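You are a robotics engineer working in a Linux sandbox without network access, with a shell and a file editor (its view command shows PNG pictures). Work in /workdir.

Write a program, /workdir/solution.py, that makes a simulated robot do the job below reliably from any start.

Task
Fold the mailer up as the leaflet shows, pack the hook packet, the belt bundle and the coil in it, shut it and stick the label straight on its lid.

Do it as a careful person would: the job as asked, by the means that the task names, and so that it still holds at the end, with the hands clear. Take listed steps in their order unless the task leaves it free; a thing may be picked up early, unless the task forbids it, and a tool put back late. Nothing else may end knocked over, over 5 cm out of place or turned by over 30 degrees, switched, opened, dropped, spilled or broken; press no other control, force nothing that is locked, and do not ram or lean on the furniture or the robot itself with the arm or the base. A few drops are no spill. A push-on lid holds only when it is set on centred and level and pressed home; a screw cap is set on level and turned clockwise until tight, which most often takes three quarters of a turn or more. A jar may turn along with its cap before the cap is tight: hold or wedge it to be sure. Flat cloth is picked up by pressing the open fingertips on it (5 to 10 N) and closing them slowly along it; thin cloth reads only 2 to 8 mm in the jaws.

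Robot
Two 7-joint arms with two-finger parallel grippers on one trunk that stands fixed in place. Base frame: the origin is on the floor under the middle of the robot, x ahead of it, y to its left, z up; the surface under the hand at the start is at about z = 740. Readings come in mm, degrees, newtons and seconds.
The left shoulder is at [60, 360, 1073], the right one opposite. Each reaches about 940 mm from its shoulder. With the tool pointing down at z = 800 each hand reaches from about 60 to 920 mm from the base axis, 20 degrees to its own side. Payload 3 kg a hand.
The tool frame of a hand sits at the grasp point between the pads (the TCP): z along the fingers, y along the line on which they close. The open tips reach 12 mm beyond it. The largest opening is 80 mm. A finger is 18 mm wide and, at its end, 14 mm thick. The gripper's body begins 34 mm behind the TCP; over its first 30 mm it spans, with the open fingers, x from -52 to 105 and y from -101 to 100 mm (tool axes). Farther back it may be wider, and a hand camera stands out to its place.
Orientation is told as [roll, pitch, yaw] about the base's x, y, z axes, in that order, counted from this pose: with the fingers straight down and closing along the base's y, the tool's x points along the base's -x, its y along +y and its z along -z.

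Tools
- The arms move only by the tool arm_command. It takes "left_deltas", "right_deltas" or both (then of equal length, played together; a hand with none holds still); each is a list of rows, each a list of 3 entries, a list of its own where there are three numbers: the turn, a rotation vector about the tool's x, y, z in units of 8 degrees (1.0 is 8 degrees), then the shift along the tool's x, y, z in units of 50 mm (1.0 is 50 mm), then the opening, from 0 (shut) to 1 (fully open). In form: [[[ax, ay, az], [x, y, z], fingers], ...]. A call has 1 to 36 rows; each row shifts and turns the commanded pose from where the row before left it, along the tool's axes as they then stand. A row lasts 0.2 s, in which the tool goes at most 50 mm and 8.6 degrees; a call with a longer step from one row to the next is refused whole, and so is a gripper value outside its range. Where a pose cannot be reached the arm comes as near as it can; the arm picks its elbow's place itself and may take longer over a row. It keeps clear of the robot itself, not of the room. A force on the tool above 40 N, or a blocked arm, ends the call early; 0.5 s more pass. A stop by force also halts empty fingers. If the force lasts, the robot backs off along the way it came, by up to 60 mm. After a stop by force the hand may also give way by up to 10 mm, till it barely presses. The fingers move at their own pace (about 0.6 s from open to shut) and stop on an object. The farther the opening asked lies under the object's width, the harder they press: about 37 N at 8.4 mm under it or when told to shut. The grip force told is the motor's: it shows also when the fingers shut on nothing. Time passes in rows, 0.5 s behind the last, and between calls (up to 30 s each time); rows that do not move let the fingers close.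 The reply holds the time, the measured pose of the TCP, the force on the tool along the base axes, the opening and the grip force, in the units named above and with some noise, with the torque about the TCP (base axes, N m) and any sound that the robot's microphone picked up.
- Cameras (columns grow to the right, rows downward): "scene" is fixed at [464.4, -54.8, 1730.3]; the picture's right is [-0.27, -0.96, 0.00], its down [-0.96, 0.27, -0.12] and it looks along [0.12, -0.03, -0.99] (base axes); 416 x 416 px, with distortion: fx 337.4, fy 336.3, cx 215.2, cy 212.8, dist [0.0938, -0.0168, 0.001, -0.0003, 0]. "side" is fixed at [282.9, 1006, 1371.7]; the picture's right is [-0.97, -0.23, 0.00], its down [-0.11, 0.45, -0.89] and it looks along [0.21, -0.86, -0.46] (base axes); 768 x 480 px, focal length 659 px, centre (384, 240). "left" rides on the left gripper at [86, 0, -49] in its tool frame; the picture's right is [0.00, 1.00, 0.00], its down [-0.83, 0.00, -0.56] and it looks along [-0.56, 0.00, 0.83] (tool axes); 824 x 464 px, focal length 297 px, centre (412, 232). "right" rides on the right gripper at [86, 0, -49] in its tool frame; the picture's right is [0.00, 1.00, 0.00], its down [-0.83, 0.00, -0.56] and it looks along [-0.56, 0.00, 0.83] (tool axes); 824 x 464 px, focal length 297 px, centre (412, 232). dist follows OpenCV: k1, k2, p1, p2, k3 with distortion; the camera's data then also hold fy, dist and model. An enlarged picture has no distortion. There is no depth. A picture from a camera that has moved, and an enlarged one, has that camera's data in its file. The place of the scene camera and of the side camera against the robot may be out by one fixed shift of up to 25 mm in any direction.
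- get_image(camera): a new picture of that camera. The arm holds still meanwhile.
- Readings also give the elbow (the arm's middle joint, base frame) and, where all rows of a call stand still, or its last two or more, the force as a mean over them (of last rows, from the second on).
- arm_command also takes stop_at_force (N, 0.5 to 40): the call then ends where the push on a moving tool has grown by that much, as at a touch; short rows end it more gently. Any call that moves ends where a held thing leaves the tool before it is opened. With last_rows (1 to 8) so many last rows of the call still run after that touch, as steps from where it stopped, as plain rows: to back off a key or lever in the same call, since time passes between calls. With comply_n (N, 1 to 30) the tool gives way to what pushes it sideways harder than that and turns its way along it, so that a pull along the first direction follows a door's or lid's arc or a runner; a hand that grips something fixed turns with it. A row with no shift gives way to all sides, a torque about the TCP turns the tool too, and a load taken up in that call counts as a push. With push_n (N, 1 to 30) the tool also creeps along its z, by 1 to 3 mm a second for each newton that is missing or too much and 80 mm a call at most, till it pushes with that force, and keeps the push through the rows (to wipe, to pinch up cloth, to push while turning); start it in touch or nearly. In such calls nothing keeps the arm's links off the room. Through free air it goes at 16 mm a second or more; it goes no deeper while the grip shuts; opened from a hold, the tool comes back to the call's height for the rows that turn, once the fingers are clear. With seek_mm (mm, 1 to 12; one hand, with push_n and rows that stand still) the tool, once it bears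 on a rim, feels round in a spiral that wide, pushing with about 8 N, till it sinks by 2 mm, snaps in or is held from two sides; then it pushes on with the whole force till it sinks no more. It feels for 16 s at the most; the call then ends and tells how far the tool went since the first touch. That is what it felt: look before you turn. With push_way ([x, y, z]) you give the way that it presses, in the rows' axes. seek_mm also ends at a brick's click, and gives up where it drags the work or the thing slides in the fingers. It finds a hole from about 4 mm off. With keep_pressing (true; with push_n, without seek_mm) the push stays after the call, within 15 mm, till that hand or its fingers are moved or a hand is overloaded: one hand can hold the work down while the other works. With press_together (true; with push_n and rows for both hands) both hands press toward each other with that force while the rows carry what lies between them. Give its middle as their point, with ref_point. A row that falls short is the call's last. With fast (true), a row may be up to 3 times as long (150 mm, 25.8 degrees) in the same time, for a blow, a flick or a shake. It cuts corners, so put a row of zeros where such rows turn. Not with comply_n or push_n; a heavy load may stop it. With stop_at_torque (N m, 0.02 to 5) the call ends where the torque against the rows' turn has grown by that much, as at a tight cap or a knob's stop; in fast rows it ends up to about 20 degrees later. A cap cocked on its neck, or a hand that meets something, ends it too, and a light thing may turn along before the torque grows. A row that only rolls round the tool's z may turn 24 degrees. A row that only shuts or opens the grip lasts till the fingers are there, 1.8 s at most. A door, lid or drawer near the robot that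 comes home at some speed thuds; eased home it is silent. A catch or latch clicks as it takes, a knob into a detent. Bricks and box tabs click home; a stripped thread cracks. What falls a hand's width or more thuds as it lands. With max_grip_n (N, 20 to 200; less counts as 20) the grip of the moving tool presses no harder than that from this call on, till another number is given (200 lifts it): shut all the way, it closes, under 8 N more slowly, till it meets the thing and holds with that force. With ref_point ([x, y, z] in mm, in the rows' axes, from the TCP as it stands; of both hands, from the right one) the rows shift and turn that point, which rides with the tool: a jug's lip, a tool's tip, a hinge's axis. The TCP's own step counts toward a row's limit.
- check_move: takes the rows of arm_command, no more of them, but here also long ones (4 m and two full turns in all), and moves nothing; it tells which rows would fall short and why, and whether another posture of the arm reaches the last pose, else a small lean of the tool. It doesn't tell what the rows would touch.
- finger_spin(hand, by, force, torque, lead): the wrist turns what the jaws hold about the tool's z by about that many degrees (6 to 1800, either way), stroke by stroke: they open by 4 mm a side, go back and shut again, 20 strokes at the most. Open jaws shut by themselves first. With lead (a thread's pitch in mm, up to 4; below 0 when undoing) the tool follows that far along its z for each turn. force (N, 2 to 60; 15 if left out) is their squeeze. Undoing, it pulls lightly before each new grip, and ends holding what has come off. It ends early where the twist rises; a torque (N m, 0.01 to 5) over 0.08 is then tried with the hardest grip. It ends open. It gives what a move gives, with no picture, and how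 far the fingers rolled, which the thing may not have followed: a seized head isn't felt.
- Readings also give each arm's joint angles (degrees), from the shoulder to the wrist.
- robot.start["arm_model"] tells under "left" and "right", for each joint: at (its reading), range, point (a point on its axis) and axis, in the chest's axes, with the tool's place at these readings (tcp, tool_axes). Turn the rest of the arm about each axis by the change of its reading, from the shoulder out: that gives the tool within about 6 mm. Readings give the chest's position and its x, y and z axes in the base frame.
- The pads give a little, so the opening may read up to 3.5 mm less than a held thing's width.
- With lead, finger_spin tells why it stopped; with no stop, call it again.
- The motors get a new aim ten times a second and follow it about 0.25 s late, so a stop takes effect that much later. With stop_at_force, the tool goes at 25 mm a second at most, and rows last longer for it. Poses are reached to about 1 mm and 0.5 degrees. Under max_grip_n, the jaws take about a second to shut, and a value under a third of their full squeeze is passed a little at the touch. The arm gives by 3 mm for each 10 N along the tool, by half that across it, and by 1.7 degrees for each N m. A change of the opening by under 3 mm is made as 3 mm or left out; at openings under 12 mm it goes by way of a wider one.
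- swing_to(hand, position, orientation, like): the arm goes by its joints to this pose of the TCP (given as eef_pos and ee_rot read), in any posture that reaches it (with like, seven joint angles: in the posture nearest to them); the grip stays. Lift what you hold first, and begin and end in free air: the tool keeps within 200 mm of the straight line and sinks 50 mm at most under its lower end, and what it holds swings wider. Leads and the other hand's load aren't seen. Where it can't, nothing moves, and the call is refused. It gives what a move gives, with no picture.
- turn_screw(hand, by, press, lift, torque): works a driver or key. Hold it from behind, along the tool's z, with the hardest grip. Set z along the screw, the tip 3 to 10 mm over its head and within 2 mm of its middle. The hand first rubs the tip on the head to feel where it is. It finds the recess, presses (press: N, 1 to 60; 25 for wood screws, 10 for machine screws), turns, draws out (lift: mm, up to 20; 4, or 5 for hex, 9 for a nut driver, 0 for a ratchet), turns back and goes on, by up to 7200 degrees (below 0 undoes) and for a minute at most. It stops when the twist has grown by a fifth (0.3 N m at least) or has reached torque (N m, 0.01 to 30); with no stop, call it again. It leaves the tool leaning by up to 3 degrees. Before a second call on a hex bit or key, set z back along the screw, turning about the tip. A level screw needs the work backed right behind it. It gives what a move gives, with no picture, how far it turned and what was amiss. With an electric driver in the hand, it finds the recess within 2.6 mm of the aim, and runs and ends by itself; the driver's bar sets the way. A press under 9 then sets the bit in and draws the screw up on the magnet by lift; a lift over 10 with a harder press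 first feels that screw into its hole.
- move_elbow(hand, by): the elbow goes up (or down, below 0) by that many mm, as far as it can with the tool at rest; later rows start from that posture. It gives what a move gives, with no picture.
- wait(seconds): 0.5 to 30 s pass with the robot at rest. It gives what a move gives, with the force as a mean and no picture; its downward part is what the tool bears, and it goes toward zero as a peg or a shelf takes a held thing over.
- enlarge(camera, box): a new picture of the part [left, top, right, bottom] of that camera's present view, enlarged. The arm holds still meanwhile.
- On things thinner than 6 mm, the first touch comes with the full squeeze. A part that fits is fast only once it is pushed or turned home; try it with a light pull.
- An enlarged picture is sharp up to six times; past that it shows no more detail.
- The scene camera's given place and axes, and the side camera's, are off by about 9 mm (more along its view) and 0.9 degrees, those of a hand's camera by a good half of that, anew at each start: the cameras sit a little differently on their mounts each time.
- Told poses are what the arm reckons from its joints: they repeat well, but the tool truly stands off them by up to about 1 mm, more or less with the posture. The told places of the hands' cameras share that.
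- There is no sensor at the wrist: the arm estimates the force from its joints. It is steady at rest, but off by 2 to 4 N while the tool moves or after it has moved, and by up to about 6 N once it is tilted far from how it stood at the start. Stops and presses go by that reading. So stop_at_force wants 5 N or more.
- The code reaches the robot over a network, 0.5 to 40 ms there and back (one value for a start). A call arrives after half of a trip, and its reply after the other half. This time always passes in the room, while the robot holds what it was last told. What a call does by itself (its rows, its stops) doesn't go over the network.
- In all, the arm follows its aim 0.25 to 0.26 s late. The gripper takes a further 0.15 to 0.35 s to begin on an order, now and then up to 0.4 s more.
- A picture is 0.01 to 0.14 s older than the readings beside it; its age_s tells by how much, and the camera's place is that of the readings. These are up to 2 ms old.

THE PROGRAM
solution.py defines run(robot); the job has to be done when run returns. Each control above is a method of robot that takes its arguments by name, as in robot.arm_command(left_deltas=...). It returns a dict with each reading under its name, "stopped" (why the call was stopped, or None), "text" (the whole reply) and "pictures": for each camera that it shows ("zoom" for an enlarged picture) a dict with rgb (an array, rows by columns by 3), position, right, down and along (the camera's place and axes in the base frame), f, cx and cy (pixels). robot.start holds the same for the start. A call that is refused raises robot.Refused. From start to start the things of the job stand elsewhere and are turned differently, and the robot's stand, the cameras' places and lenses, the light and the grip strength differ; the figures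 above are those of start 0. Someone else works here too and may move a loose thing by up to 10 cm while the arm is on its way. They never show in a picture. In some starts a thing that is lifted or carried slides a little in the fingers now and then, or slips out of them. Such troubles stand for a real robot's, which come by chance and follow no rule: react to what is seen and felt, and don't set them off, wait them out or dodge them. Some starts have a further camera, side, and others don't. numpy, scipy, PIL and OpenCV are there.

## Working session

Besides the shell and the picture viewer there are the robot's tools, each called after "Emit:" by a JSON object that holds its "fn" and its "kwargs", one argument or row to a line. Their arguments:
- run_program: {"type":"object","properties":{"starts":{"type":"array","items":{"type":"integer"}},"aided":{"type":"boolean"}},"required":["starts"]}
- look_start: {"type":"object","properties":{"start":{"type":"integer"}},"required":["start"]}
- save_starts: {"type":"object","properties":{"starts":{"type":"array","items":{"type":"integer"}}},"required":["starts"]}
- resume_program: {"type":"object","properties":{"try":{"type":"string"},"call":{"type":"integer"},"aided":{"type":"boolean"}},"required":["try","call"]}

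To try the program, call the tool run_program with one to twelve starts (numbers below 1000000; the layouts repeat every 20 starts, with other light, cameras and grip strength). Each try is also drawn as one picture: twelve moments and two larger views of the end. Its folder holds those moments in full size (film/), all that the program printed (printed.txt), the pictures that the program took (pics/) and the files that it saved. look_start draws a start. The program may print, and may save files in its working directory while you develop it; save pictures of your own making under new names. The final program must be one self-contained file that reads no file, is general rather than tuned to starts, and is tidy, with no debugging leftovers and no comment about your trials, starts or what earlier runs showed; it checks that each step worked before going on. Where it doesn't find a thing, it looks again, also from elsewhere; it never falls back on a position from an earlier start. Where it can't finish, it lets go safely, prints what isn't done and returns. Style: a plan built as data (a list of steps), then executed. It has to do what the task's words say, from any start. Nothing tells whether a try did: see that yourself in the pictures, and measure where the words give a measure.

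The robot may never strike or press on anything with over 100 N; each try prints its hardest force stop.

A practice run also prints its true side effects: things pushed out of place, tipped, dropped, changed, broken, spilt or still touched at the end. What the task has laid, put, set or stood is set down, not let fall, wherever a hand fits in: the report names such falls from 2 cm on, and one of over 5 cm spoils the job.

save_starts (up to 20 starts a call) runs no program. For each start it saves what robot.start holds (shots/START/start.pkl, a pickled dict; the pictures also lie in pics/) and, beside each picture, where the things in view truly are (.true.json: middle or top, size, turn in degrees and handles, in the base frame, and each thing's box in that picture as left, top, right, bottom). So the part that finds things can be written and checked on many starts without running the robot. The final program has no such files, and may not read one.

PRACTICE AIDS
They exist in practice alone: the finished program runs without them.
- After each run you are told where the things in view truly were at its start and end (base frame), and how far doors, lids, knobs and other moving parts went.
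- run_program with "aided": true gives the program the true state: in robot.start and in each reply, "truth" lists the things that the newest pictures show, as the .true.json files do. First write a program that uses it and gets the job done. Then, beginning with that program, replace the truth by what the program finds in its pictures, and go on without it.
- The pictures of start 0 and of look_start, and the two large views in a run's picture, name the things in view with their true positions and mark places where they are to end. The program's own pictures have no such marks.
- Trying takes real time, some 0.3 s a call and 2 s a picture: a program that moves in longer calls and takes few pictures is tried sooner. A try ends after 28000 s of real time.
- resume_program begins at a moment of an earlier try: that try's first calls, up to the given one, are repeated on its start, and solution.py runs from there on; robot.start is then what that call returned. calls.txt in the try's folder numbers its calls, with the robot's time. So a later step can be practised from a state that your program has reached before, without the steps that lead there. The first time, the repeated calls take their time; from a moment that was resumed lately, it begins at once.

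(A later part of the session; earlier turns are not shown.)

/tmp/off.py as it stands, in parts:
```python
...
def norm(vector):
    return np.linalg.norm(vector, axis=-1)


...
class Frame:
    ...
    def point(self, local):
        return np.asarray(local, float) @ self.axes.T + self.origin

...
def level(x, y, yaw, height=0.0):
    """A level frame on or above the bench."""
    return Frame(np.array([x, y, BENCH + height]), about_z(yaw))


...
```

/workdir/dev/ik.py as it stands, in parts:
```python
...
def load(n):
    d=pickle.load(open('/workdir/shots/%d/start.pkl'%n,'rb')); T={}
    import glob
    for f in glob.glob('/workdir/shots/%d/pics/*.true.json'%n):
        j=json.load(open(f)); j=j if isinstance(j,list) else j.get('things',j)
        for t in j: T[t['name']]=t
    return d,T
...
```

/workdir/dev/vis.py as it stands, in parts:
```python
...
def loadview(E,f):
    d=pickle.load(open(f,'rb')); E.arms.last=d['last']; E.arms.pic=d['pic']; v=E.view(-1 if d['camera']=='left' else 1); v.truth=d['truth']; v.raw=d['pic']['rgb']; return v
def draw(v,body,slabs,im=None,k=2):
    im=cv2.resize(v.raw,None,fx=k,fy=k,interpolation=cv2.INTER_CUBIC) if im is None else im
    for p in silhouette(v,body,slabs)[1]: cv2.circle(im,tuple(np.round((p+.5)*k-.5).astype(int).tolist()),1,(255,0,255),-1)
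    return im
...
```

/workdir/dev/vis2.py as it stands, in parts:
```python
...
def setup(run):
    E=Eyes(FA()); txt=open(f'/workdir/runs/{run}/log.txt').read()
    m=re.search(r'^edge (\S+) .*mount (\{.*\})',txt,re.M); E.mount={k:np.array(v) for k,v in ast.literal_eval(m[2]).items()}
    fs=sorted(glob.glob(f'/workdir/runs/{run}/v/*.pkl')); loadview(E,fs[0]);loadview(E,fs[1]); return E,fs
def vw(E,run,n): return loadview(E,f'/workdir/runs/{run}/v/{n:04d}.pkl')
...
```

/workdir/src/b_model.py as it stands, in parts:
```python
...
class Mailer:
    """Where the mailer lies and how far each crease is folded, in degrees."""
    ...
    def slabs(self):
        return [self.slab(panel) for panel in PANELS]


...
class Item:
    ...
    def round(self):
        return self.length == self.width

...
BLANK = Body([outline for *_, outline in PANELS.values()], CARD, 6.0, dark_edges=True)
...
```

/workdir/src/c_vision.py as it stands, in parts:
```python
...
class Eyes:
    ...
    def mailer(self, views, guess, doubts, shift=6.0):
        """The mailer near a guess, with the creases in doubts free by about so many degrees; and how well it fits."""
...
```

```bash
cd /workdir; cat src/c_vision.py | sed -n 1,215p; cat dev/vis2.py | head -60
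```

```text
# ---------------------------------------------------------------- pictures

CELL = 2.5           # of the maps of the bench, in mm
GRID = np.stack(np.meshgrid(np.arange(150, 1050, CELL), np.arange(-750, 750, CELL), indexing="ij"), axis=-1)
SMALL = 3            # outlines are compared in pictures shrunk by this much


def box_points(*spans):
    return np.stack(np.meshgrid(*[np.linspace(low, high, 4) for low, high in spans]), axis=-1).reshape(-1, 3)


def hand_parts(gap):
    """The fingers, body and camera of a hand as clouds of points in its tool frame."""
    finger = [box_points((-10, 10), (gap / 2 - 1, gap / 2 + 15), (-7, 13)),
              box_points((-11, 11), (gap / 2 + 2, gap / 2 + 27), (-36, -5))]
    return finger + [part * [1, -1, 1] for part in finger] + [
        box_points((-32, 32), (-103, 103), (-102, -34)),
        box_points((-55, 55), (-55, 55), (-300, -45)),
        box_points((60, 106), (-16, 16), (-130, -35))]


class View:
    """A picture from a hand's camera, balanced so that the bench is white."""

    def __init__(self, picture, side, cast, mount, robot_parts):
        self.side, self.focal, self.centre = side, picture["f"], np.array([picture["cx"], picture["cy"]]) - 0.5
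        axes = np.column_stack([picture[name] for name in ("right", "down", "along")])
        self.told = Frame(np.array(picture["position"], float), Rotation.from_matrix(axes).as_matrix())
        self.remount(mount)
        rgb = np.asarray(picture["rgb"], np.float32) / cast
        if "dist" in picture:
            lens = np.array([[self.focal, 0, self.centre[0]], [0, picture["fy"], self.centre[1]], [0, 0, 1]])
            rgb = cv2.undistort(rgb, lens, np.array(picture["dist"]), None, np.where(np.diag([0, 1, 0]), self.focal, lens))
        smooth = cv2.GaussianBlur(rgb, (0, 0), 1.0)
        self.chroma = smooth / (smooth.sum(axis=-1, keepdims=True) + 1e-3) - 1 / 3
        white = np.percentile(smooth.mean(axis=-1)[norm(self.chroma) < 0.04], 80)
        self.rgb = (rgb / white).astype(np.float32)
        self.level = (smooth.mean(axis=-1) / white).astype(np.float32)
        self.clear = 1 - self.covered(robot_parts, 1)

    def remount(self, mount):
        """Corrects the camera's place by a shift and a rotation vector in its own axes."""
        self.frame = Frame(self.told.point(mount[:3]), self.told.axes @ turn(mount[3:]))

    def project(self, points):
        local = self.frame.local(points)
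        return self.centre + self.focal * local[..., :2] / np.maximum(local[..., 2:], 1.0)

    def hull(self, points):
        """The outline in the picture of what lies ahead of the camera of a convex cloud."""
        points = points[self.frame.local(points)[:, 2] > 15]
        return cv2.convexHull(self.project(points).astype(np.float32))[:, 0] if len(points) > 2 else np.empty((0, 2))

    def covered(self, clouds, shrink):
        mask = np.zeros(np.array(self.level.shape) // shrink, np.uint8)
        for hull in filter(len, map(self.hull, clouds)):
            cv2.fillConvexPoly(mask, np.round(((hull + 0.5) / shrink - 0.5) * 16).astype(np.int32), 1, shift=4)
        return mask

    def shows(self, colour):
        """Which pixels have this colour."""
        hue = np.array(colour) - 1 / 3
        share = self.chroma @ hue / (hue @ hue)
        astray = norm(self.chroma - share[..., None] * hue) / norm(hue)
        return (share > 0.55) & (share < 2.0) & (astray < 0.4 * share) & (self.level > 0.12)

    def shows_item(self, item):
        return self.shows(item.colour) & ~self.shows(CARD_COLOUR)

    def shows_bench(self):
        return (norm(self.chroma) < 0.04) & (self.level > 0.55)

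    def tint(self, colour):
        """How much of this colour each pixel holds; what is grey holds none."""
        hue = np.array(colour) - 1 / 3
        return (self.rgb @ (hue / (hue @ hue) / 2)).astype(np.float32)

    def sample(self, image, pixels):
        """The picture's values at these pixels; not a number outside it and where the robot is in the way."""
        image = np.where(self.clear, image, np.nan).astype(np.float32)
        return cv2.remap(image, pixels.astype(np.float32), None, cv2.INTER_LINEAR, borderValue=np.nan)

    def from_above(self, image, z):
        """The picture as a map of the level z."""
        return self.sample(image, self.project(np.insert(GRID, 2, z, axis=-1)))


def merged(maps):
    """The mean of several maps where any of them has a value."""
    count = np.isfinite(maps).sum(axis=0)
    return np.where(count > 0, np.nansum(maps, axis=0) / np.maximum(count, 1), np.nan).astype(np.float32)


def blobs(mask):
    """The outlines of the patches of a map, with gaps such as a printed band closed."""
    joined = cv2.morphologyEx(np.uint8(mask), cv2.MORPH_CLOSE, np.ones((11, 11), np.uint8))
    return cv2.findContours(joined, cv2.RETR_EXTERNAL, cv2.CHAIN_APPROX_NONE)[0]


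def best_match(evidence, parts, yaws):
    """Slides and turns a pattern over a map; gives x, y, yaw and the agreement of the part that agrees least.

    Each part is a list of outlines and the sign that the map should have within them."""
    half = int(max(norm(np.vstack(outlines)).max() for outlines, _ in parts) / CELL) + 1

    def agreement(outlines, sign, yaw):
        mask = np.zeros((2 * half + 1, 2 * half + 1), np.float32)
        for outline in outlines:
            cells = np.array(outline) @ about_z(yaw)[:2, :2].T / CELL + half
            cv2.fillPoly(mask, [np.round(cells[:, ::-1]).astype(np.int32)], sign)
        return cv2.filter2D(np.nan_to_num(evidence), -1, mask / abs(mask).sum(), borderType=cv2.BORDER_CONSTANT)

    best = (-np.inf,)
    for yaw in yaws:
        score = np.min([agreement(*part, yaw) for part in parts], axis=0)
        cell = np.unravel_index(score.argmax(), score.shape)
        best = max(best, (score[cell], *GRID[cell], yaw))
    return (*best[1:], best[0])


# ---------------------------------------------------------------- fitting outlines

def silhouette(view, body, slabs):
    """The rim points that lie on the body's outline in a view: their numbers, pixels and outward normals."""
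    pixels = view.project(body.rim_points(slabs))
    ahead = view.project(body.rim_points(slabs, 1.0)) - pixels
    across = ahead[:, ::-1] * [1, -1] / np.maximum(norm(ahead), 1e-6)[:, None]
    normals = np.stack([across, -across])
    probes = pixels + np.multiply.outer([0.1, 2.0, 4.0], normals)
    free = np.ones(probes.shape[:-1], bool)
    for index, (corners, slab) in enumerate(zip(body.corners, slabs)):
        if body.dark_edges:
            face = body.thickness * (slab.local(view.frame.origin)[2] > 0)
            corners = corners[corners[:, 2] == face]
            free &= (body.owner != index) | (body.rim[:, 2] == face)
        hull = view.hull(slab.point(corners))
        if len(hull) > 2:
            outward = (np.roll(hull, -1, axis=0) - hull)[:, ::-1] * [1, -1]
            free &= (probes @ outward.T > (hull * outward).sum(axis=1)).any(axis=-1)
    way, numbers = np.nonzero(free.all(axis=0))
    return numbers, pixels[numbers], normals[way, numbers]


def find_edges(view, signal, pixels, normals, reach):
    """How far along each normal the signal falls off; gives that, which points could be seen, and which had an edge."""
    steps = np.arange(-reach - 2, reach + 2.1, 0.5)
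    profile = view.sample(signal, pixels[:, None] + steps[:, None] * normals[:, None])
    seen = np.isfinite(profile).all(axis=1)
    profile = np.nan_to_num(profile)
    inside, outside, steps = profile[:, :-6], profile[:, 6:], steps[3:-3]
    fall, rows = inside - outside, np.arange(len(pixels))
    at = 1 + np.argmax((fall * (outside < 0.6 * inside) / (1 + 0.5 * (steps / reach) ** 2))[:, 1:-1], axis=1)
    before, peak, after = (fall[rows, at + k] for k in (-1, 0, 1))
    offset = steps[at] + 0.5 * np.clip((after - before) / np.maximum(4 * peak - 2 * before - 2 * after, 1e-6), -1, 1)
    return offset, seen, seen & (peak > 0.17) & (outside[rows, at] < 0.6 * inside[rows, at])


def fit_edges(views, signals, body, place, start, spread, reaches=(8, 4, 2.5)):
    """Adjusts values until the body's outline lies on the edges in the views.

    place(values) gives the body's slabs, and spread how far each value is likely to be from its start.
    Gives the values and the share of the visible outline that lies on an edge."""
    values = start = np.array(start, float)
    for reach in reaches:
        slabs, targets, visible = place(values), [], 0
        for view, signal in zip(views, signals):
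            numbers, pixels, normals = silhouette(view, body, slabs)
            if len(numbers):
                offset, seen, found = find_edges(view, signal, pixels, normals, reach)
                visible += seen.sum()
                targets.append((view, numbers[found], normals[found], ((pixels * normals).sum(axis=1) + offset)[found]))

        def misses(trial):
            points = body.rim_points(place(trial))
            return np.concatenate([(view.project(points[numbers]) * normals).sum(axis=1) - line
                                   for view, numbers, normals, line in targets] + [(trial - start) / spread])

        values = least_squares(misses, values, loss="soft_l1", f_scale=reach / 8, x_scale=spread, max_nfev=15).x
    return values, (abs(misses(values)[:-len(values)]) < 1.5).sum() / max(visible, 30)


def fit_areas(views, colour, body, place, start, spread):
    """Searches value by value for the outline that covers most of the colour and least else."""
    evidence = [cv2.resize(np.float32((2 * view.shows(colour) - 1) * view.clear), None, fx=1 / SMALL, fy=1 / SMALL,
                           interpolation=cv2.INTER_AREA) for view in views]

    def score(trial):
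        clouds = [slab.point(corners) for corners, slab in zip(body.corners, place(trial))]
        masks = [view.covered(clouds, SMALL) for view in views]
        return (sum((mask * shown[:len(mask), :mask.shape[1]]).sum() for mask, shown in zip(masks, evidence))
                - 8 * (((trial - start) / spread) ** 2).sum())

    values = start = np.array(start, float)
    for scale in (1.0, 0.5, 0.25, 0.12):
        for step in np.diag(np.array(spread) * scale):
            values = max((values + k * step for k in (0, -1, 1, -2, 2)), key=score)
    return values


# ---------------------------------------------------------------- finding things

class Eyes:
    """Takes pictures with the hands' cameras and finds things in them."""

    def __init__(self, arms):
        self.arms = arms
        self.mount = {side: np.zeros(6) for side in HANDS}
        self.cast = {}

    def view(self, side, box=None):
        picture = self.arms.picture(HANDS[side], box)
        if side not in self.cast:
            rgb = np.asarray(picture["rgb"], np.float32).reshape(-1, 3)
import re,ast
def setup(run):
    E=Eyes(FA()); txt=open(f'/workdir/runs/{run}/log.txt').read()
    m=re.search(r'^edge (\S+) .*mount (\{.*\})',txt,re.M); E.mount={k:np.array(v) for k,v in ast.literal_eval(m[2]).items()}
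    fs=sorted(glob.glob(f'/workdir/runs/{run}/v/*.pkl')); loadview(E,fs[0]);loadview(E,fs[1]); return E,fs
def vw(E,run,n): return loadview(E,f'/workdir/runs/{run}/v/{n:04d}.pkl')
def crop(v,p,r=110,k=3):
    x,y=np.round(v.project(np.array([p],float))[0]).astype(int); im=np.pad(v.raw,((300,300),(300,300),(0,0)))[y+300-r:y+300+r,x+300-r:x+300+r]
    return cv2.resize(im,None,fx=k,fy=k,interpolation=cv2.INTER_CUBIC)
```

```bash
cd /workdir; ls runs/091_start87/v | head -60; cat dev/vis.py | head -60; cat dev/off.sh
```

```text
0002.pkl
0003.pkl
0005.pkl
0006.pkl
0008.pkl
0009.pkl
0011.pkl
0012.pkl
0014.pkl
0015.pkl
0017.pkl
0018.pkl
0021.pkl
0029.pkl
0030.pkl
0034.pkl
0035.pkl
0040.pkl
0041.pkl
0045.pkl
0046.pkl
0052.pkl
0053.pkl
0057.pkl
0058.pkl
0064.pkl
0065.pkl
0069.pkl
0070.pkl
0076.pkl
0077.pkl
0081.pkl
0082.pkl
0088.pkl
0089.pkl
0093.pkl
0094.pkl
0100.pkl
0101.pkl
import pickle,glob,time
from PIL import Image
class FA(Arms):
    def __init__(s): s.last={}
    def picture(s,camera,box=None): return s.pic
def loadview(E,f):
    d=pickle.load(open(f,'rb')); E.arms.last=d['last']; E.arms.pic=d['pic']; v=E.view(-1 if d['camera']=='left' else 1); v.truth=d['truth']; v.raw=d['pic']['rgb']; return v
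def draw(v,body,slabs,im=None,k=2):
    im=cv2.resize(v.raw,None,fx=k,fy=k,interpolation=cv2.INTER_CUBIC) if im is None else im
    for p in silhouette(v,body,slabs)[1]: cv2.circle(im,tuple(np.round((p+.5)*k-.5).astype(int).tolist()),1,(255,0,255),-1)
    return im
def off(F,t,period=360): return np.round([*(F.origin[:2]-t['centre'][:2]),wrap(F.yaw-t['yaw'],period)],1).tolist() if F else None
#!/bin/bash
cd /workdir; cat src/a_motion.py src/b_model.py dev/coll.py "$@" - > /tmp/off.py; python3 /tmp/off.py
```

```bash
cd /workdir; sed -n 215,290p src/c_vision.py; dev/off.sh src/c_vision.py dev/vis.py dev/vis2.py <<'E'
run='091_start87'
E,fs=setup(run)
print(E.mount)
import copy
ims=[]
for a,b,pose in ((57,58,(525,37.9,-178.8)),(69,70,(525.1,38.2,-178.9)),(45,46,(560.8,14,112.4))):
    vs=[vw(E,run,a),vw(E,run,b)]
    m=Mailer(level(*pose),{})
    seen,share=E.mailer(vs,m,{})
    print(seen.frame.origin,seen.frame.yaw,share)
    ims.append(np.hstack([draw(v,BLANK,m.slabs(),k=1) for v in vs]))
Image.fromarray(np.vstack(ims)).save('dev/t.png')
E
```

```text
            rgb = np.asarray(picture["rgb"], np.float32).reshape(-1, 3)
            pale = (rgb.sum(axis=1) > np.median(rgb.sum(axis=1))) & (rgb.min(axis=1) > 0.72 * rgb.max(axis=1))
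            self.cast[side] = np.median(rgb[pale], axis=0)
        parts = [Frame(*self.arms.pose(hand)).point(part) for hand in HANDS
                 for part in hand_parts(self.arms.width(hand))[:4 if hand == side else None]]
        return View(picture, side, self.cast[side], self.mount[side], parts)

    def blank(self, views):
        """The flat blank, wherever it lies."""
        card = merged([view.from_above(view.shows(CARD_COLOUR), BENCH + CARD) for view in views])
        outlines = [outline for *_, outline in PANELS.values()]
        x, y, yaw, agreement = best_match(2 * card - 1, [(outlines, 1)], range(-180, 180, 4))
        return Mailer(level(x, y, yaw)) if agreement > 0.6 else None

    def calibrate(self, views, blank):
        """Learns how the cameras sit on their mounts from the flat blank, seen from several sides."""
        def place(values):
            self.mount = {LEFT: values[3:9], RIGHT: values[9:]}
            for view in views:
                view.remount(self.mount[view.side])
            return Mailer(level(*values[:3])).slabs()

        start = [*blank.frame.origin[:2], blank.frame.yaw, *self.mount[LEFT], *self.mount[RIGHT]]
        values, share = fit_edges(views, [view.tint(CARD_COLOUR) for view in views], BLANK, place, start,
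                                  [20, 20, 5] + [3, 3, 3, 0.4, 0.4, 0.4] * 2, (16, 10, 6, 4, 2.5, 2.5))
        place(values)
        return Mailer(level(*values[:3])) if share > 0.7 else None

    def mailer(self, views, guess, doubts, shift=6.0):
        """The mailer near a guess, with the creases in doubts free by about so many degrees; and how well it fits."""
        def state(values):
            return Mailer(level(*values[:3]), {**guess.folds, **dict(zip(doubts, values[3:]))})

        def place(values):
            return state(values).slabs()

        start = [*guess.frame.origin[:2], guess.frame.yaw, *[guess.angle(crease) for crease in doubts]]
        spread = [shift, shift, shift / 3, *doubts.values()]
        refine = partial(fit_edges, views, [view.tint(CARD_COLOUR) for view in views], BLANK, place,
                         fit_areas(views, CARD_COLOUR, BLANK, place, start, spread))
        values, share = refine(spread)
        if doubts:
            stiff, stiff_share = refine(spread[:3] + [0.05] * len(doubts))
            if stiff_share > share + 0.02:
                values, share = stiff, stiff_share
        return state(values), share

    def item(self, views, item):
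        """The frame under the middle of an item, its first axis along the item's length; None if it is not seen."""
        z, found = BENCH + ITEM_HEIGHT / 2, []
        for view in views:
            colour = view.from_above(view.shows_item(item), z)
            ground = view.from_above(view.shows_bench() | view.shows(CARD_COLOUR), z)
            for blob in blobs(colour > 0.5):
                (column, row), sides, angle = cv2.minAreaRect(blob)
                middle = GRID[0, 0] + CELL * np.array([row, column])
                ring = abs(norm(GRID - middle) - 0.5 * item.length - 25) < CELL
                misfit = norm(CELL * np.sort(sides) - [item.width, item.length])
                if misfit < 24 and np.nansum(ground[ring]) > 0.5 * max(np.isfinite(ground[ring]).sum(), 0.3 * ring.sum()):
                    found.append((misfit, *middle, (90 if sides[0] > sides[1] else 0) - angle))
        fits = [fit_edges(views, [view.tint(item.colour) for view in views], item.body, lambda trial: [level(*trial)],
                          start, [8, 8, 15], (6, 4, 2.5)) for _, *start in sorted(found)[:3]]
        values, share = max(fits, key=lambda fit: fit[1], default=(None, 0))
        return level(*values) if share > 0.3 else None

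    def contents(self, view, box):
        """The items of which a fair part shows on the floor of the box, each with the frame under its middle."""
        floor, found = (abs(box.local(np.insert(GRID, 2, BENCH, axis=-1))[..., :2]) < (97, 54)).all(axis=-1), {}
        for item in ITEMS:
            colour, tint = (view.from_above(image, BENCH + CARD + ITEM_HEIGHT)
                            for image in (view.shows_item(item), view.tint(item.colour)))
            colour = floor & (colour > 0.5) & (tint > 1.7 * np.nanmedian(tint[floor]))
            blob = max(blobs(colour), key=cv2.contourArea, default=None)
            if blob is not None and cv2.contourArea(cv2.convexHull(blob)) * CELL ** 2 > 0.35 * item.length * item.width:
                found[item] = level(*GRID[0, 0] + CELL * np.flip(cv2.minEnclosingCircle(blob)[0]), box.yaw + 90)
        return found
{-1: array([-3.7, -1.4,  6.5,  0.3,  0.4, -0.2]), 1: array([-0.7, -3.1, -7.3,  0.1, -0. , -0.1])}
[524.39473122  38.74949696 740.3       ] -178.5591603693358 0.31297709923664124
[524.5043175   38.48043895 740.3       ] -178.58035987582483 0.4122137404580153
[560.59868338  13.47438879 740.3       ] 112.4130673028554 0.49295774647887325
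```

View /workdir/dev/t.png

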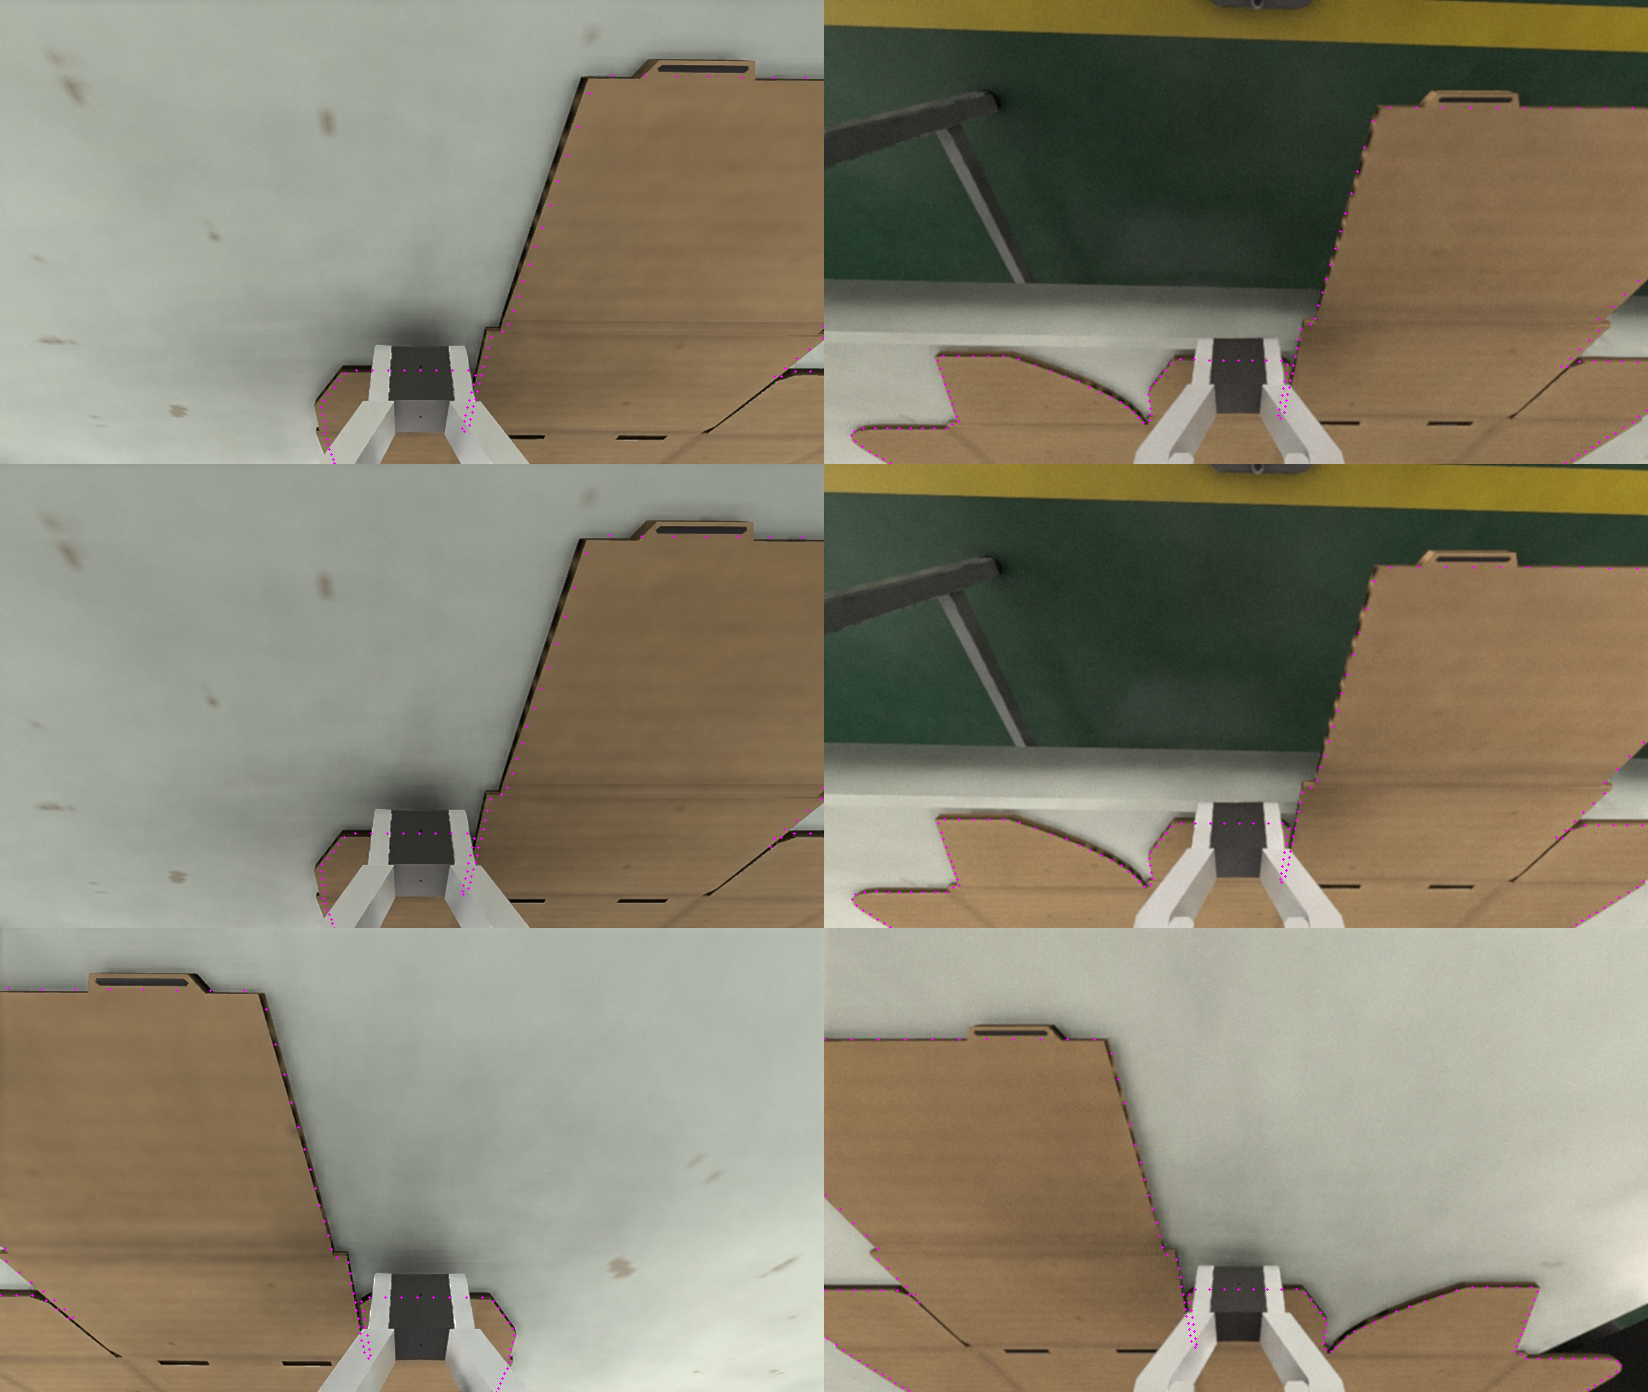

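```bash
cd /workdir; dev/off.sh src/c_vision.py dev/vis.py dev/vis2.py <<'E'
import pickle
rng=np.random.default_rng(0)
C=np.array([[159,69.5,0],[-159,-69.5,0],[159,-69.5,0],[-159,69.5,0]])
res=[];ok=[]
for run in ['091_start87','091_start85','091_start88','091_start81','091_start90','091_start98']:
    E,fs=setup(run)
    ds=[(f,pickle.load(open(f,'rb'))) for f in fs]
    ds=[(f,d) for f,d in ds if 'slide_blank' in str(d['where'])]
    for (fa,da),(fb,db) in list(zip(ds[::2],ds[1::2]))[:4]:
        vs=[loadview(E,fa),loadview(E,fb)]
        st=da['state']
        if not res: print(da['where'],type(st), st if len(str(st))<300 else str(st)[:300])
        m=st['mailer'] if isinstance(st,dict) and 'mailer' in st else None
        res.append((run,vs,da,E))
print(len(res)); print(res[0][2]['truth'])
E
```

```text
slide_blank:1078 <class 'dict'> {'mount': {-1: array([-3.72725235, -1.37275387,  6.50828784,  0.29353876,  0.38593781,
       -0.19475939]), 1: array([-0.69020242, -3.09115209, -7.30929951,  0.07044906, -0.0273554 ,
       -0.11951753])}, 'cast': {-1: array([184., 189., 177.], dtype=float32), 1: array([196., 196., 180.], dtype=flo
17
{'mailer': {'name': 'mailer', 'centre': [653.0, -46.0, 741.0], 'size': [206.0, 108.0, 3.0], 'yaw': 113.0, 'tilt': 0, 'foot_top_z': [740.0, 743.0], 'at': 137.2}, 'hook packet': {'name': 'hook packet', 'centre': [478.0, 401.0, 748.0], 'size': [70.0, 40.0, 16.0], 'yaw': -47.0, 'tilt': 0, 'foot_top_z': [740.0, 756.0], 'at': 137.2}, 'mailer inside': {'name': 'mailer inside', 'top': [650.0, -47.0, 743.0], 'size': [162.0, 81.0], 'yaw': 113.0, 'at': 137.2}, 'belt bundle': {'name': 'belt bundle', 'centre': [582.0, 383.0, 748.0], 'size': [54.0, 54.0, 17.0], 'yaw': 8.0, 'tilt': 0, 'foot_top_z': [740.0, 757.0], 'at': 137.2}, 'coil': {'name': 'coil',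 'centre': [428.0, 304.0, 748.0], 'size': [52.0, 52.0, 16.0], 'yaw': -32.0, 'tilt': 0, 'foot_top_z': [740.0, 756.0], 'at': 137.2}, 'label': {'name': 'label', 'centre': [710.0, -361.0, 815.0], 'size': [60.0, 90.0, 0.0], 'yaw': -85.0, 'tilt': 0, 'foot_top_z': [814.0, 816.0], 'at': 137.2}, 'mailer left outer wall': {'name': 'mailer left outer wall', 'centre': [707.0, -173.0, 741.0], 'moves': 'turns', 'axis': [-0.92, -0.39, 0.0], 'pivot': [693.0, -141.0, 741.0], 'now': -0.0, 'shut_open': [90.0, 0.0], 'at': 137.2}, 'mailer left back ear': {'name': 'mailer left back ear', 'centre': [621.0, -194.0, 741.0], 'handles': [[631.0, -209.0, 741.0]], 'moves': 'turns', 'axis': [-0.92, -0.39, 0.0], 'pivot': [610.0, -172.0, 741.0], 'now': 0.0, 'shut_open': [90.0, 0.0], 'at': 131.4}, 'mailer left wall top': {'name': 'mailer left wall top', 'centre': [721.0, -208.0, 741.0], 'moves': 'turns', 'axis': [-0.92, -0.39, 0.0], 'pivot': [720.0, -205.0, 741.0], 'now': 0.0, 'shut_open': [90.0, 0.0], 'at': 137.2}, 'mailer left inner wall': {'name': 'mailer left inner wall', 'centre': [736.0, -242.0, 741.0], 'handles': [[746.0, -267.0, 741.0]], 'moves': 'turns', 'axis': [-0.92, -0.39, 0.0], 'pivot': [722.0, -211.0, 741.0], 'now': 0.0, 'shut_open': [90.0, 0.0], 'at': 137.2}, 'mailer left front ear': {'name': 'mailer left front ear', 'centre': [782.0, -126.0, 741.0], 'handles': [[785.0, -145.0, 741.0]], 'moves': 'turns', 'axis': [-0.92, -0.39, 0.0], 'pivot': [774.0, -103.0, 741.0], 'now': -0.0, 'shut_open': [90.0, 0.0], 'at': 137.2}, 'mailer back wall': {'name': 'mailer back wall', 'centre': [572.0, -80.0, 741.0], 'moves': 'turns', 'axis': [-0.39, 0.92, 0.0], 'pivot': [604.0, -67.0, 741.0], 'now': -0.0, 'shut_open': [90.0, 0.0], 'at': 137.2}, 'mailer left lid wing': {'name': 'mailer left lid wing', 'centre':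 [537.0, -222.0, 741.0], 'handles': [[538.0, -250.0, 741.0]], 'moves': 'turns', 'axis': [-0.92, -0.39, 0.0], 'pivot': [529.0, -198.0, 741.0], 'now': 0.0, 'shut_open': [90.0, 0.0], 'at': 131.4}, 'label feeder': {'name': 'label feeder', 'centre': [748.0, -358.0, 777.0], 'size': [120.0, 118.0, 75.0], 'yaw': -85.0, 'tilt': 0, 'foot_top_z': [740.0, 815.0], 'at': 131.4}, 'mailer right inner wall': {'name': 'mailer right inner wall', 'centre': [571.0, 151.0, 741.0], 'handles': [[561.0, 175.0, 741.0]], 'moves': 'turns', 'axis': [0.92, 0.39, 0.0], 'pivot': [584.0, 119.0, 741.0], 'now': 0.0, 'shut_open': [90.0, 0.0], 'at': 137.2}, 'mailer front wall': {'name': 'mailer front wall', 'centre': [735.0, -12.0, 741.0], 'moves': 'turns', 'axis': [0.39, -0.92, 0.0], 'pivot': [703.0, -25.0, 741.0], 'now': 0.0, 'shut_open': [90.0, 0.0], 'at': 0.0}, 'mailer lid': {'name': 'mailer lid', 'centre': [491.0, -113.0, 741.0], 'moves': 'turns', 'axis': [-0.39, 0.92, 0.0], 'pivot': [540.0, -93.0, 741.0], 'now': -0.0, 'shut_open': [90.0, 0.0], 'at': 113.3}, 'mailer right wall top': {'name': 'mailer right wall top', 'centre': [586.0, 116.0, 741.0], 'moves': 'turns', 'axis': [0.92, 0.39, 0.0], 'pivot': [587.0, 113.0, 741.0], 'now': 0.0, 'shut_open': [90.0, 0.0], 'at': 137.2}, 'mailer tuck flap': {'name': 'mailer tuck flap', 'centre': [415.0, -146.0, 741.0], 'handles': [[393.0, -154.0, 741.0]], 'moves': 'turns', 'axis': [-0.39, 0.92, 0.0], 'pivot': [443.0, -134.0, 741.0], 'now': -0.0, 'shut_open': [90.0, 0.0], 'at': 67.8}, 'mailer right outer wall': {'name': 'mailer right outer wall', 'centre': [600.0, 82.0, 741.0], 'moves': 'turns', 'axis': [0.92, 0.39, 0.0], 'pivot': [614.0, 50.0, 741.0], 'now': -0.0, 'shut_open': [90.0, 0.0], 'at': 137.2}, 'mailer right back ear': {'name': 'mailer right back ear', 'centre':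 [525.0, 35.0, 741.0], 'handles': [[522.0, 53.0, 741.0]], 'moves': 'turns', 'axis': [0.92, 0.39, 0.0], 'pivot': [532.0, 12.0, 741.0], 'now': 0.0, 'shut_open': [90.0, 0.0], 'at': 137.2}, 'mailer right front ear': {'name': 'mailer right front ear', 'centre': [686.0, 102.0, 741.0], 'handles': [[675.0, 117.0, 741.0]], 'moves': 'turns', 'axis': [0.92, 0.39, 0.0], 'pivot': [697.0, 81.0, 741.0], 'now': -0.0, 'shut_open': [90.0, 0.0], 'at': 131.4}, 'mailer right lid wing': {'name': 'mailer right lid wing', 'centre': [446.0, -5.0, 741.0], 'handles': [[427.0, 16.0, 741.0]], 'moves': 'turns', 'axis': [0.92, 0.39, 0.0], 'pivot': [458.0, -28.0, 741.0], 'now': 0.0, 'shut_open': [90.0, 0.0], 'at': 137.2}}
```

```bash
cd /workdir; cat > dev/x1.py <<'E'
import pickle
from multiprocessing import Pool
C=np.array([[159,69.5,0],[-159,-69.5,0],[159,-69.5,0],[-159,69.5,0]])
def one(run):
    rng=np.random.default_rng(0); out=[]
    E,fs=setup(run)
    ds=[(f,pickle.load(open(f,'rb'))) for f in fs[:45]]
    ds=[(f,d) for f,d in ds if 'slide_blank' in str(d['where'])]
    for (fa,da),(fb,db) in list(zip(ds[::2],ds[1::2]))[:3]:
        vs=[loadview(E,fa),loadview(E,fb)]
        t=da['truth']['mailer']
        for k in range(9):
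            d=0 if k==0 else [8,12,20,30,50,70,100,0][k-1]; a=rng.uniform(0,6.28); yaw=0 if k==0 else rng.normal()*(3 if d else 6)
            g=level(t['centre'][0]+d*np.cos(a),t['centre'][1]+d*np.sin(a),t['yaw']+yaw)
            seen,share=E.mailer(vs,Mailer(g,{}),{})
            out.append((d if k else -1,round(yaw,1),round(norm(seen.frame.point(C)-g.point(C)).max(),1),round(share,2)))
    return out
with Pool(4) as p: R=sum(p.map(one,['091_start87','091_start85','091_start88','091_start81','091_start90','091_start98']),[])
for d in (-1,8,12,20,30,50,70,100,0):
    print(d,[(r[2],r[3]) if d else r[1:] for r in R if r[0]==d].__repr__().replace('np.float64',''))
E
nproc; time dev/off.sh src/c_vision.py dev/vis.py dev/vis2.py dev/x1.py </dev/null
```

```text
2
-1 [((2.5), (0.52)), ((2.9), (0.52)), ((1.8), (0.3)), ((0.8), (0.25)), ((1.0), (0.28)), ((0.8), (0.38)), ((2.2), (0.38)), ((2.7), (0.28)), ((2.9), (0.28)), ((2.1), (0.51)), ((2.1), (0.61)), ((2.5), (0.47)), ((1.3), (0.57)), ((3.1), (0.64))]
8 [((14.1), (0.52)), ((18.1), (0.49)), ((15.7), (0.3)), ((12.5), (0.25)), ((16.0), (0.29)), ((12.3), (0.39)), ((13.0), (0.38)), ((16.0), (0.25)), ((14.3), (0.31)), ((11.7), (0.51)), ((14.1), (0.62)), ((18.3), (0.47)), ((12.9), (0.57)), ((10.5), (0.64))]
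12 [((14.8), (0.59)), ((25.8), (0.5)), ((17.0), (0.31)), ((16.0), (0.26)), ((24.5), (0.29)), ((19.3), (0.35)), ((14.5), (0.38)), ((19.3), (0.38)), ((18.0), (0.36)), ((18.8), (0.53)), ((14.2), (0.63)), ((26.1), (0.46)), ((18.7), (0.57)), ((19.2), (0.63))]
20 [((30.4), (0.59)), ((23.9), (0.53)), ((32.9), (0.3)), ((32.0), (0.25)), ((23.6), (0.27)), ((29.3), (0.4)), ((30.3), (0.38)), ((24.0), (0.37)), ((31.7), (0.28)), ((31.2), (0.51)), ((28.9), (0.63)), ((23.4), (0.49)), ((29.5), (0.52)), ((30.3), (0.64))]
30 [((33.2), (0.55)), ((32.1), (0.49)), ((46.8), (0.33)), ((29.9), (0.45)), ((31.7), (0.28)), ((38.2), (0.48)), ((27.2), (0.22)), ((32.0), (0.41)), ((40.6), (0.29)), ((34.1), (0.33)), ((35.0), (0.55)), ((32.0), (0.52)), ((40.5), (0.58)), ((36.7), (0.63))]
50 [((42.8), (0.14)), ((46.2), (0.01)), ((49.9), (0.24)), ((53.7), (0.24)), ((32.6), (0.1)), ((54.5), (0.22)), ((33.1), (0.08)), ((26.6), (0.08)), ((47.1), (0.32)), ((47.5), (0.11)), ((52.1), (0.38)), ((28.2), (0.13)), ((48.6), (0.32)), ((39.3), (0.1))]
70 [((49.6), (0.04)), ((47.9), (0.04)), ((62.1), (0.08)), ((54.4), (0.01)), ((38.4), (0.09)), ((63.5), (0.14)), ((38.3), (0.02)), ((51.3), (0.02)), ((42.5), (0.07)), ((53.7), (0.01)), ((46.7), (0.03)), ((32.9), (0.17)), ((56.3), (0.09)), ((27.1), (0.06))]
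100 [((45.5), (0.04)), ((52.2), (0.0)), ((34.6), (0.01)), ((54.9), (0.01)), ((53.8), (0.01)), ((54.2), (0.03)), ((46.3), (0.02)), ((34.7), (0.06)), ((48.0), (0.03)), ((54.6), (0.01)), ((61.0), (0.03)), ((53.0), (0.03)), ((52.7), (0.02)), ((38.2), (0.05))]
0 [(-3.3, (9.9), (0.56)), (3.2, (12.4), (0.5)), (2.1, (5.5), (0.3)), (-3.3, (9.5), (0.26)), (3.2, (10.7), (0.28)), (2.1, (7.2), (0.35)), (-3.3, (11.9), (0.38)), (3.2, (10.6), (0.37)), (2.1, (7.3), (0.35)), (-3.3, (11.8), (0.52)), (-3.3, (11.7), (0.6)), (3.2, (12.2), (0.47)), (2.1, (7.8), (0.56)), (-3.3, (13.0), (0.64))]
real	1m13.328s
user	2m19.651s
sys	0m2.326s
```

```bash
cd /workdir; for r in 091_start93 091_start81 091_start98; do dev/L $r 3 22 200 | sed -E 's/J\[[^]]*\] ?//g'; done
```

```text
== 3 fold the front wall up
 66 158.4  L[-2,0,-2] w79.7 >336,10,742 y-90 t0 
 67 159.1  R[2,-1,-1] w79.9 >336,10,742 y-90 t0 
 68 163.7 lift_front:1297/fold_front L[0,-1,1] w0.0 R[1,-2,0] w79.9 >336,10,742 y-90 t0 
 69 164.8 lift_front:1298/fold_front R[1,-1,-2] w79.9 >336,10,742 y-90 t0 
 70 169.8 lift_front:1300/fold_front L[6,1,0] w0.0 m3 >333,9,742 y-90 t0 
 71 171.7 lift_front:1307/fold_front R[-1,-2,-1] w79.9 >333,10,766 y-90 t11 ba=4 li=5 fl=2
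 72 173.8 lift_front:1309/fold_front L[-1,0,1] w0.0 m72 R[2,-2,-1] w79.9 m66 >393,2,767 y-89 t11 fr=2 stopped in row 8 (left hand): 40N
 73 176.4 lift_front:1309/fold_front L[-1,0,1] w0.0 m14 R[2,-2,-2] w79.9 m12 >455,-2,769 y-87 t10 li=3 stopped in row 10 (left hand): 40N
 74 177.7 lift_front:1309/fold_front L[-2,-1,-1] w0.0 R[2,-2,-2] w79.9 >468,-2,769 y-87 t10 
 75 179.4 lift_front:1310/fold_front R[1,-2,-3] w79.9 >472,-8,767 y-85 t9 
 76 185.0 lift_front:1311/fold_front R[2,-2,-1] w3.6 >473,-17,761 y-84 t9 fr=5
 77 188.7 lift_front:1312/fold_front L[-1,-1,0] w0.0 >473,-17,761 y-84 t9 
 78 191.3 fold_front:1327 R[2,-1,0] w0.0 m53 >522,-19,742 y-86 t0 fr=0 ba=-0 stopped in row 10 (right hand): the held thing left the tool
!! Trouble at 'fold the front wall up': stopped in row 10 (right hand): the held thing left the tool
 79 193.0 let_go:962 R[2,0,0] w30.0 >522,-19,742 y-86 t0 
 80 195.3 let_go:964 R[2,-1,-2] w30.0 >522,-19,742 y-86 t0 
 81 197.9 views:907/look L[0,-1,-1] w79.9 R[2,-1,-2] w79.9 >522,-19,742 y-86 t0 
LOOK True [0.79] 2.2s at [521.9, -20.6, -86.1] off [-0.1, -1.6, -0.1] tilt 0 | fr 29/0 | true li=3 fl=2
   J [[10, -13, 2, 138, 18, 54, -89], [11, -13, 3, 138, 18, 53, -87]]
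 84 201.9  L[-2,-1,-1] w79.9 >522,-19,742 y-86 t0 
 85 203.5  R[2,-1,-1] w79.9 >522,-19,742 y-86 t0 
== 3 fold the front wall up
 52 126.2  L[0,-2,0] w79.6 >381,-1,742 y-89 t0 
 53 127.8  R[-1,-1,-1] w80.0 >381,-1,742 y-89 t0 
 54 132.4 lift_front:1297/fold_front L[1,-1,0] w0.0 R[0,2,-2] w80.0 >381,-1,742 y-89 t0 
 55 133.5 lift_front:1298/fold_front R[0,3,-2] w80.0 >381,-1,742 y-89 t0 
 56 138.4 lift_front:1300/fold_front L[6,2,0] w0.0 m3 >377,-1,742 y-89 t0 
 57 140.3 lift_front:1307/fold_front R[-2,1,-2] w80.0 >377,-1,767 y-89 t11 ba=4 li=4 fl=2
 58 143.7 lift_front:1309/fold_front L[-1,0,0] w0.0 R[-2,2,-2] w80.0 >449,-3,769 y-89 t11 
 59 145.4 lift_front:1310/fold_front R[-2,3,-1] w80.0 >451,-10,768 y-88 t10 
 60 150.9 lift_front:1311/fold_front R[-1,4,0] w3.2 >435,-14,750 y-89 t8 fr=29 ba=7 li=1
 61 154.6 lift_front:1312/fold_front L[-1,-1,-1] w0.0 >435,-14,750 y-89 t8 
 62 159.9 fold_front:1327 R[-1,-1,2] w2.6 >454,-16,743 y-90 t1 fr=126 ba=1
 63 169.4 wait:338/fold_front >454,-16,742 y-90 t1 
 64 172.6 fold_front:1329 R[1,-1,-1] w2.6 >450,-15,743 y-90 t1 fr=80
 65 174.3 leave:334/fold_front R[1,-1,-1] w39.6 >468,-16,745 y-90 t2 
 66 175.6 leave:335/fold_front R[1,1,-1] w39.6 >467,-16,742 y-90 t0 fr=74
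 67 178.1 views:907/look L[0,-1,-2] w79.2 R[2,2,-3] w79.6 >467,-16,742 y-90 t0 
LOOK True [0.98] 1.7s at [466.9, -14.6, -89.7] off [-0.1, 1.4, 0.3] tilt 0 | fr 72/74 | true fr=74
   J [[24, -16, -10, 141, 14, 52, -84], [14, -16, -1, 141, 17, 53, -87]]
== 4 fold the back wall up
 70 181.3  L[0,0,-1] w79.2 >467,-16,742 y-90 t0 
 71 185.5  R[0,1,-1] w79.6 >467,-16,742 y-90 t0 
== 3 fold the front wall up
 53 125.6  L[1,0,1] w79.9 >479,50,742 y-90 t0 
 54 127.3  R[0,0,2] w79.9 >479,50,742 y-90 t0 
 55 131.9 lift_front:1297/fold_front L[1,0,0] w0.0 R[-1,0,1] w79.9 >479,50,742 y-90 t0 
 56 133.0 lift_front:1298/fold_front R[-1,0,1] w79.9 >479,50,742 y-90 t0 
 57 137.9 lift_front:1300/fold_front L[7,2,1] w0.0 m3 R[-8,-2,1] w79.9 m2 >477,50,742 y-89 t0 
 58 139.8 lift_front:1307/fold_front R[-3,-2,0] w79.9 >476,49,768 y-89 t11 ba=3 li=4 fl=3
 59 143.2 lift_front:1309/fold_front L[2,0,0] w0.0 R[-2,-1,2] w79.9 >480,46,769 y-89 t11 
 60 144.9 lift_front:1310/fold_front R[-2,-1,3] w79.9 >483,40,769 y-87 t9 
 61 150.4 lift_front:1311/fold_front R[0,-1,3] w2.9 >465,36,749 y-88 t7 fr=33 ba=6 li=0
 62 154.2 lift_front:1312/fold_front L[1,0,1] w0.0 >465,36,749 y-88 t6 
 63 159.5 fold_front:1327 R[-2,0,2] w2.7 >486,32,743 y-90 t1 fr=126 ba=1
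 64 169.0 wait:338/fold_front >486,33,743 y-90 t1 
 65 172.2 fold_front:1329 R[0,0,1] w2.7 >482,34,744 y-90 t1 fr=79
 66 174.0 leave:334/fold_front R[1,0,1] w39.6 >489,33,742 y-90 t0 fr=74
 67 175.3 leave:335/fold_front R[0,0,1] w39.6 >489,33,742 y-90 t0 
 68 177.8 views:907/look L[1,0,0] w79.9 R[-1,1,0] w79.7 >489,33,742 y-90 t0 
LOOK True [0.98] 2.0s at [488.8, 34.3, -90.1] off [-0.2, 1.3, -0.1] tilt 0 | fr 72/74 | true fr=74
   J [[42, -15, -35, 137, 7, 53, -86], [29, -9, -10, 134, 15, 51, -80]]
== 4 fold the back wall up
 71 180.6  L[1,0,0] w79.9 >489,33,742 y-90 t0 
 72 184.8  R[0,2,0] w79.7 >489,33,742 y-90 t0 
```

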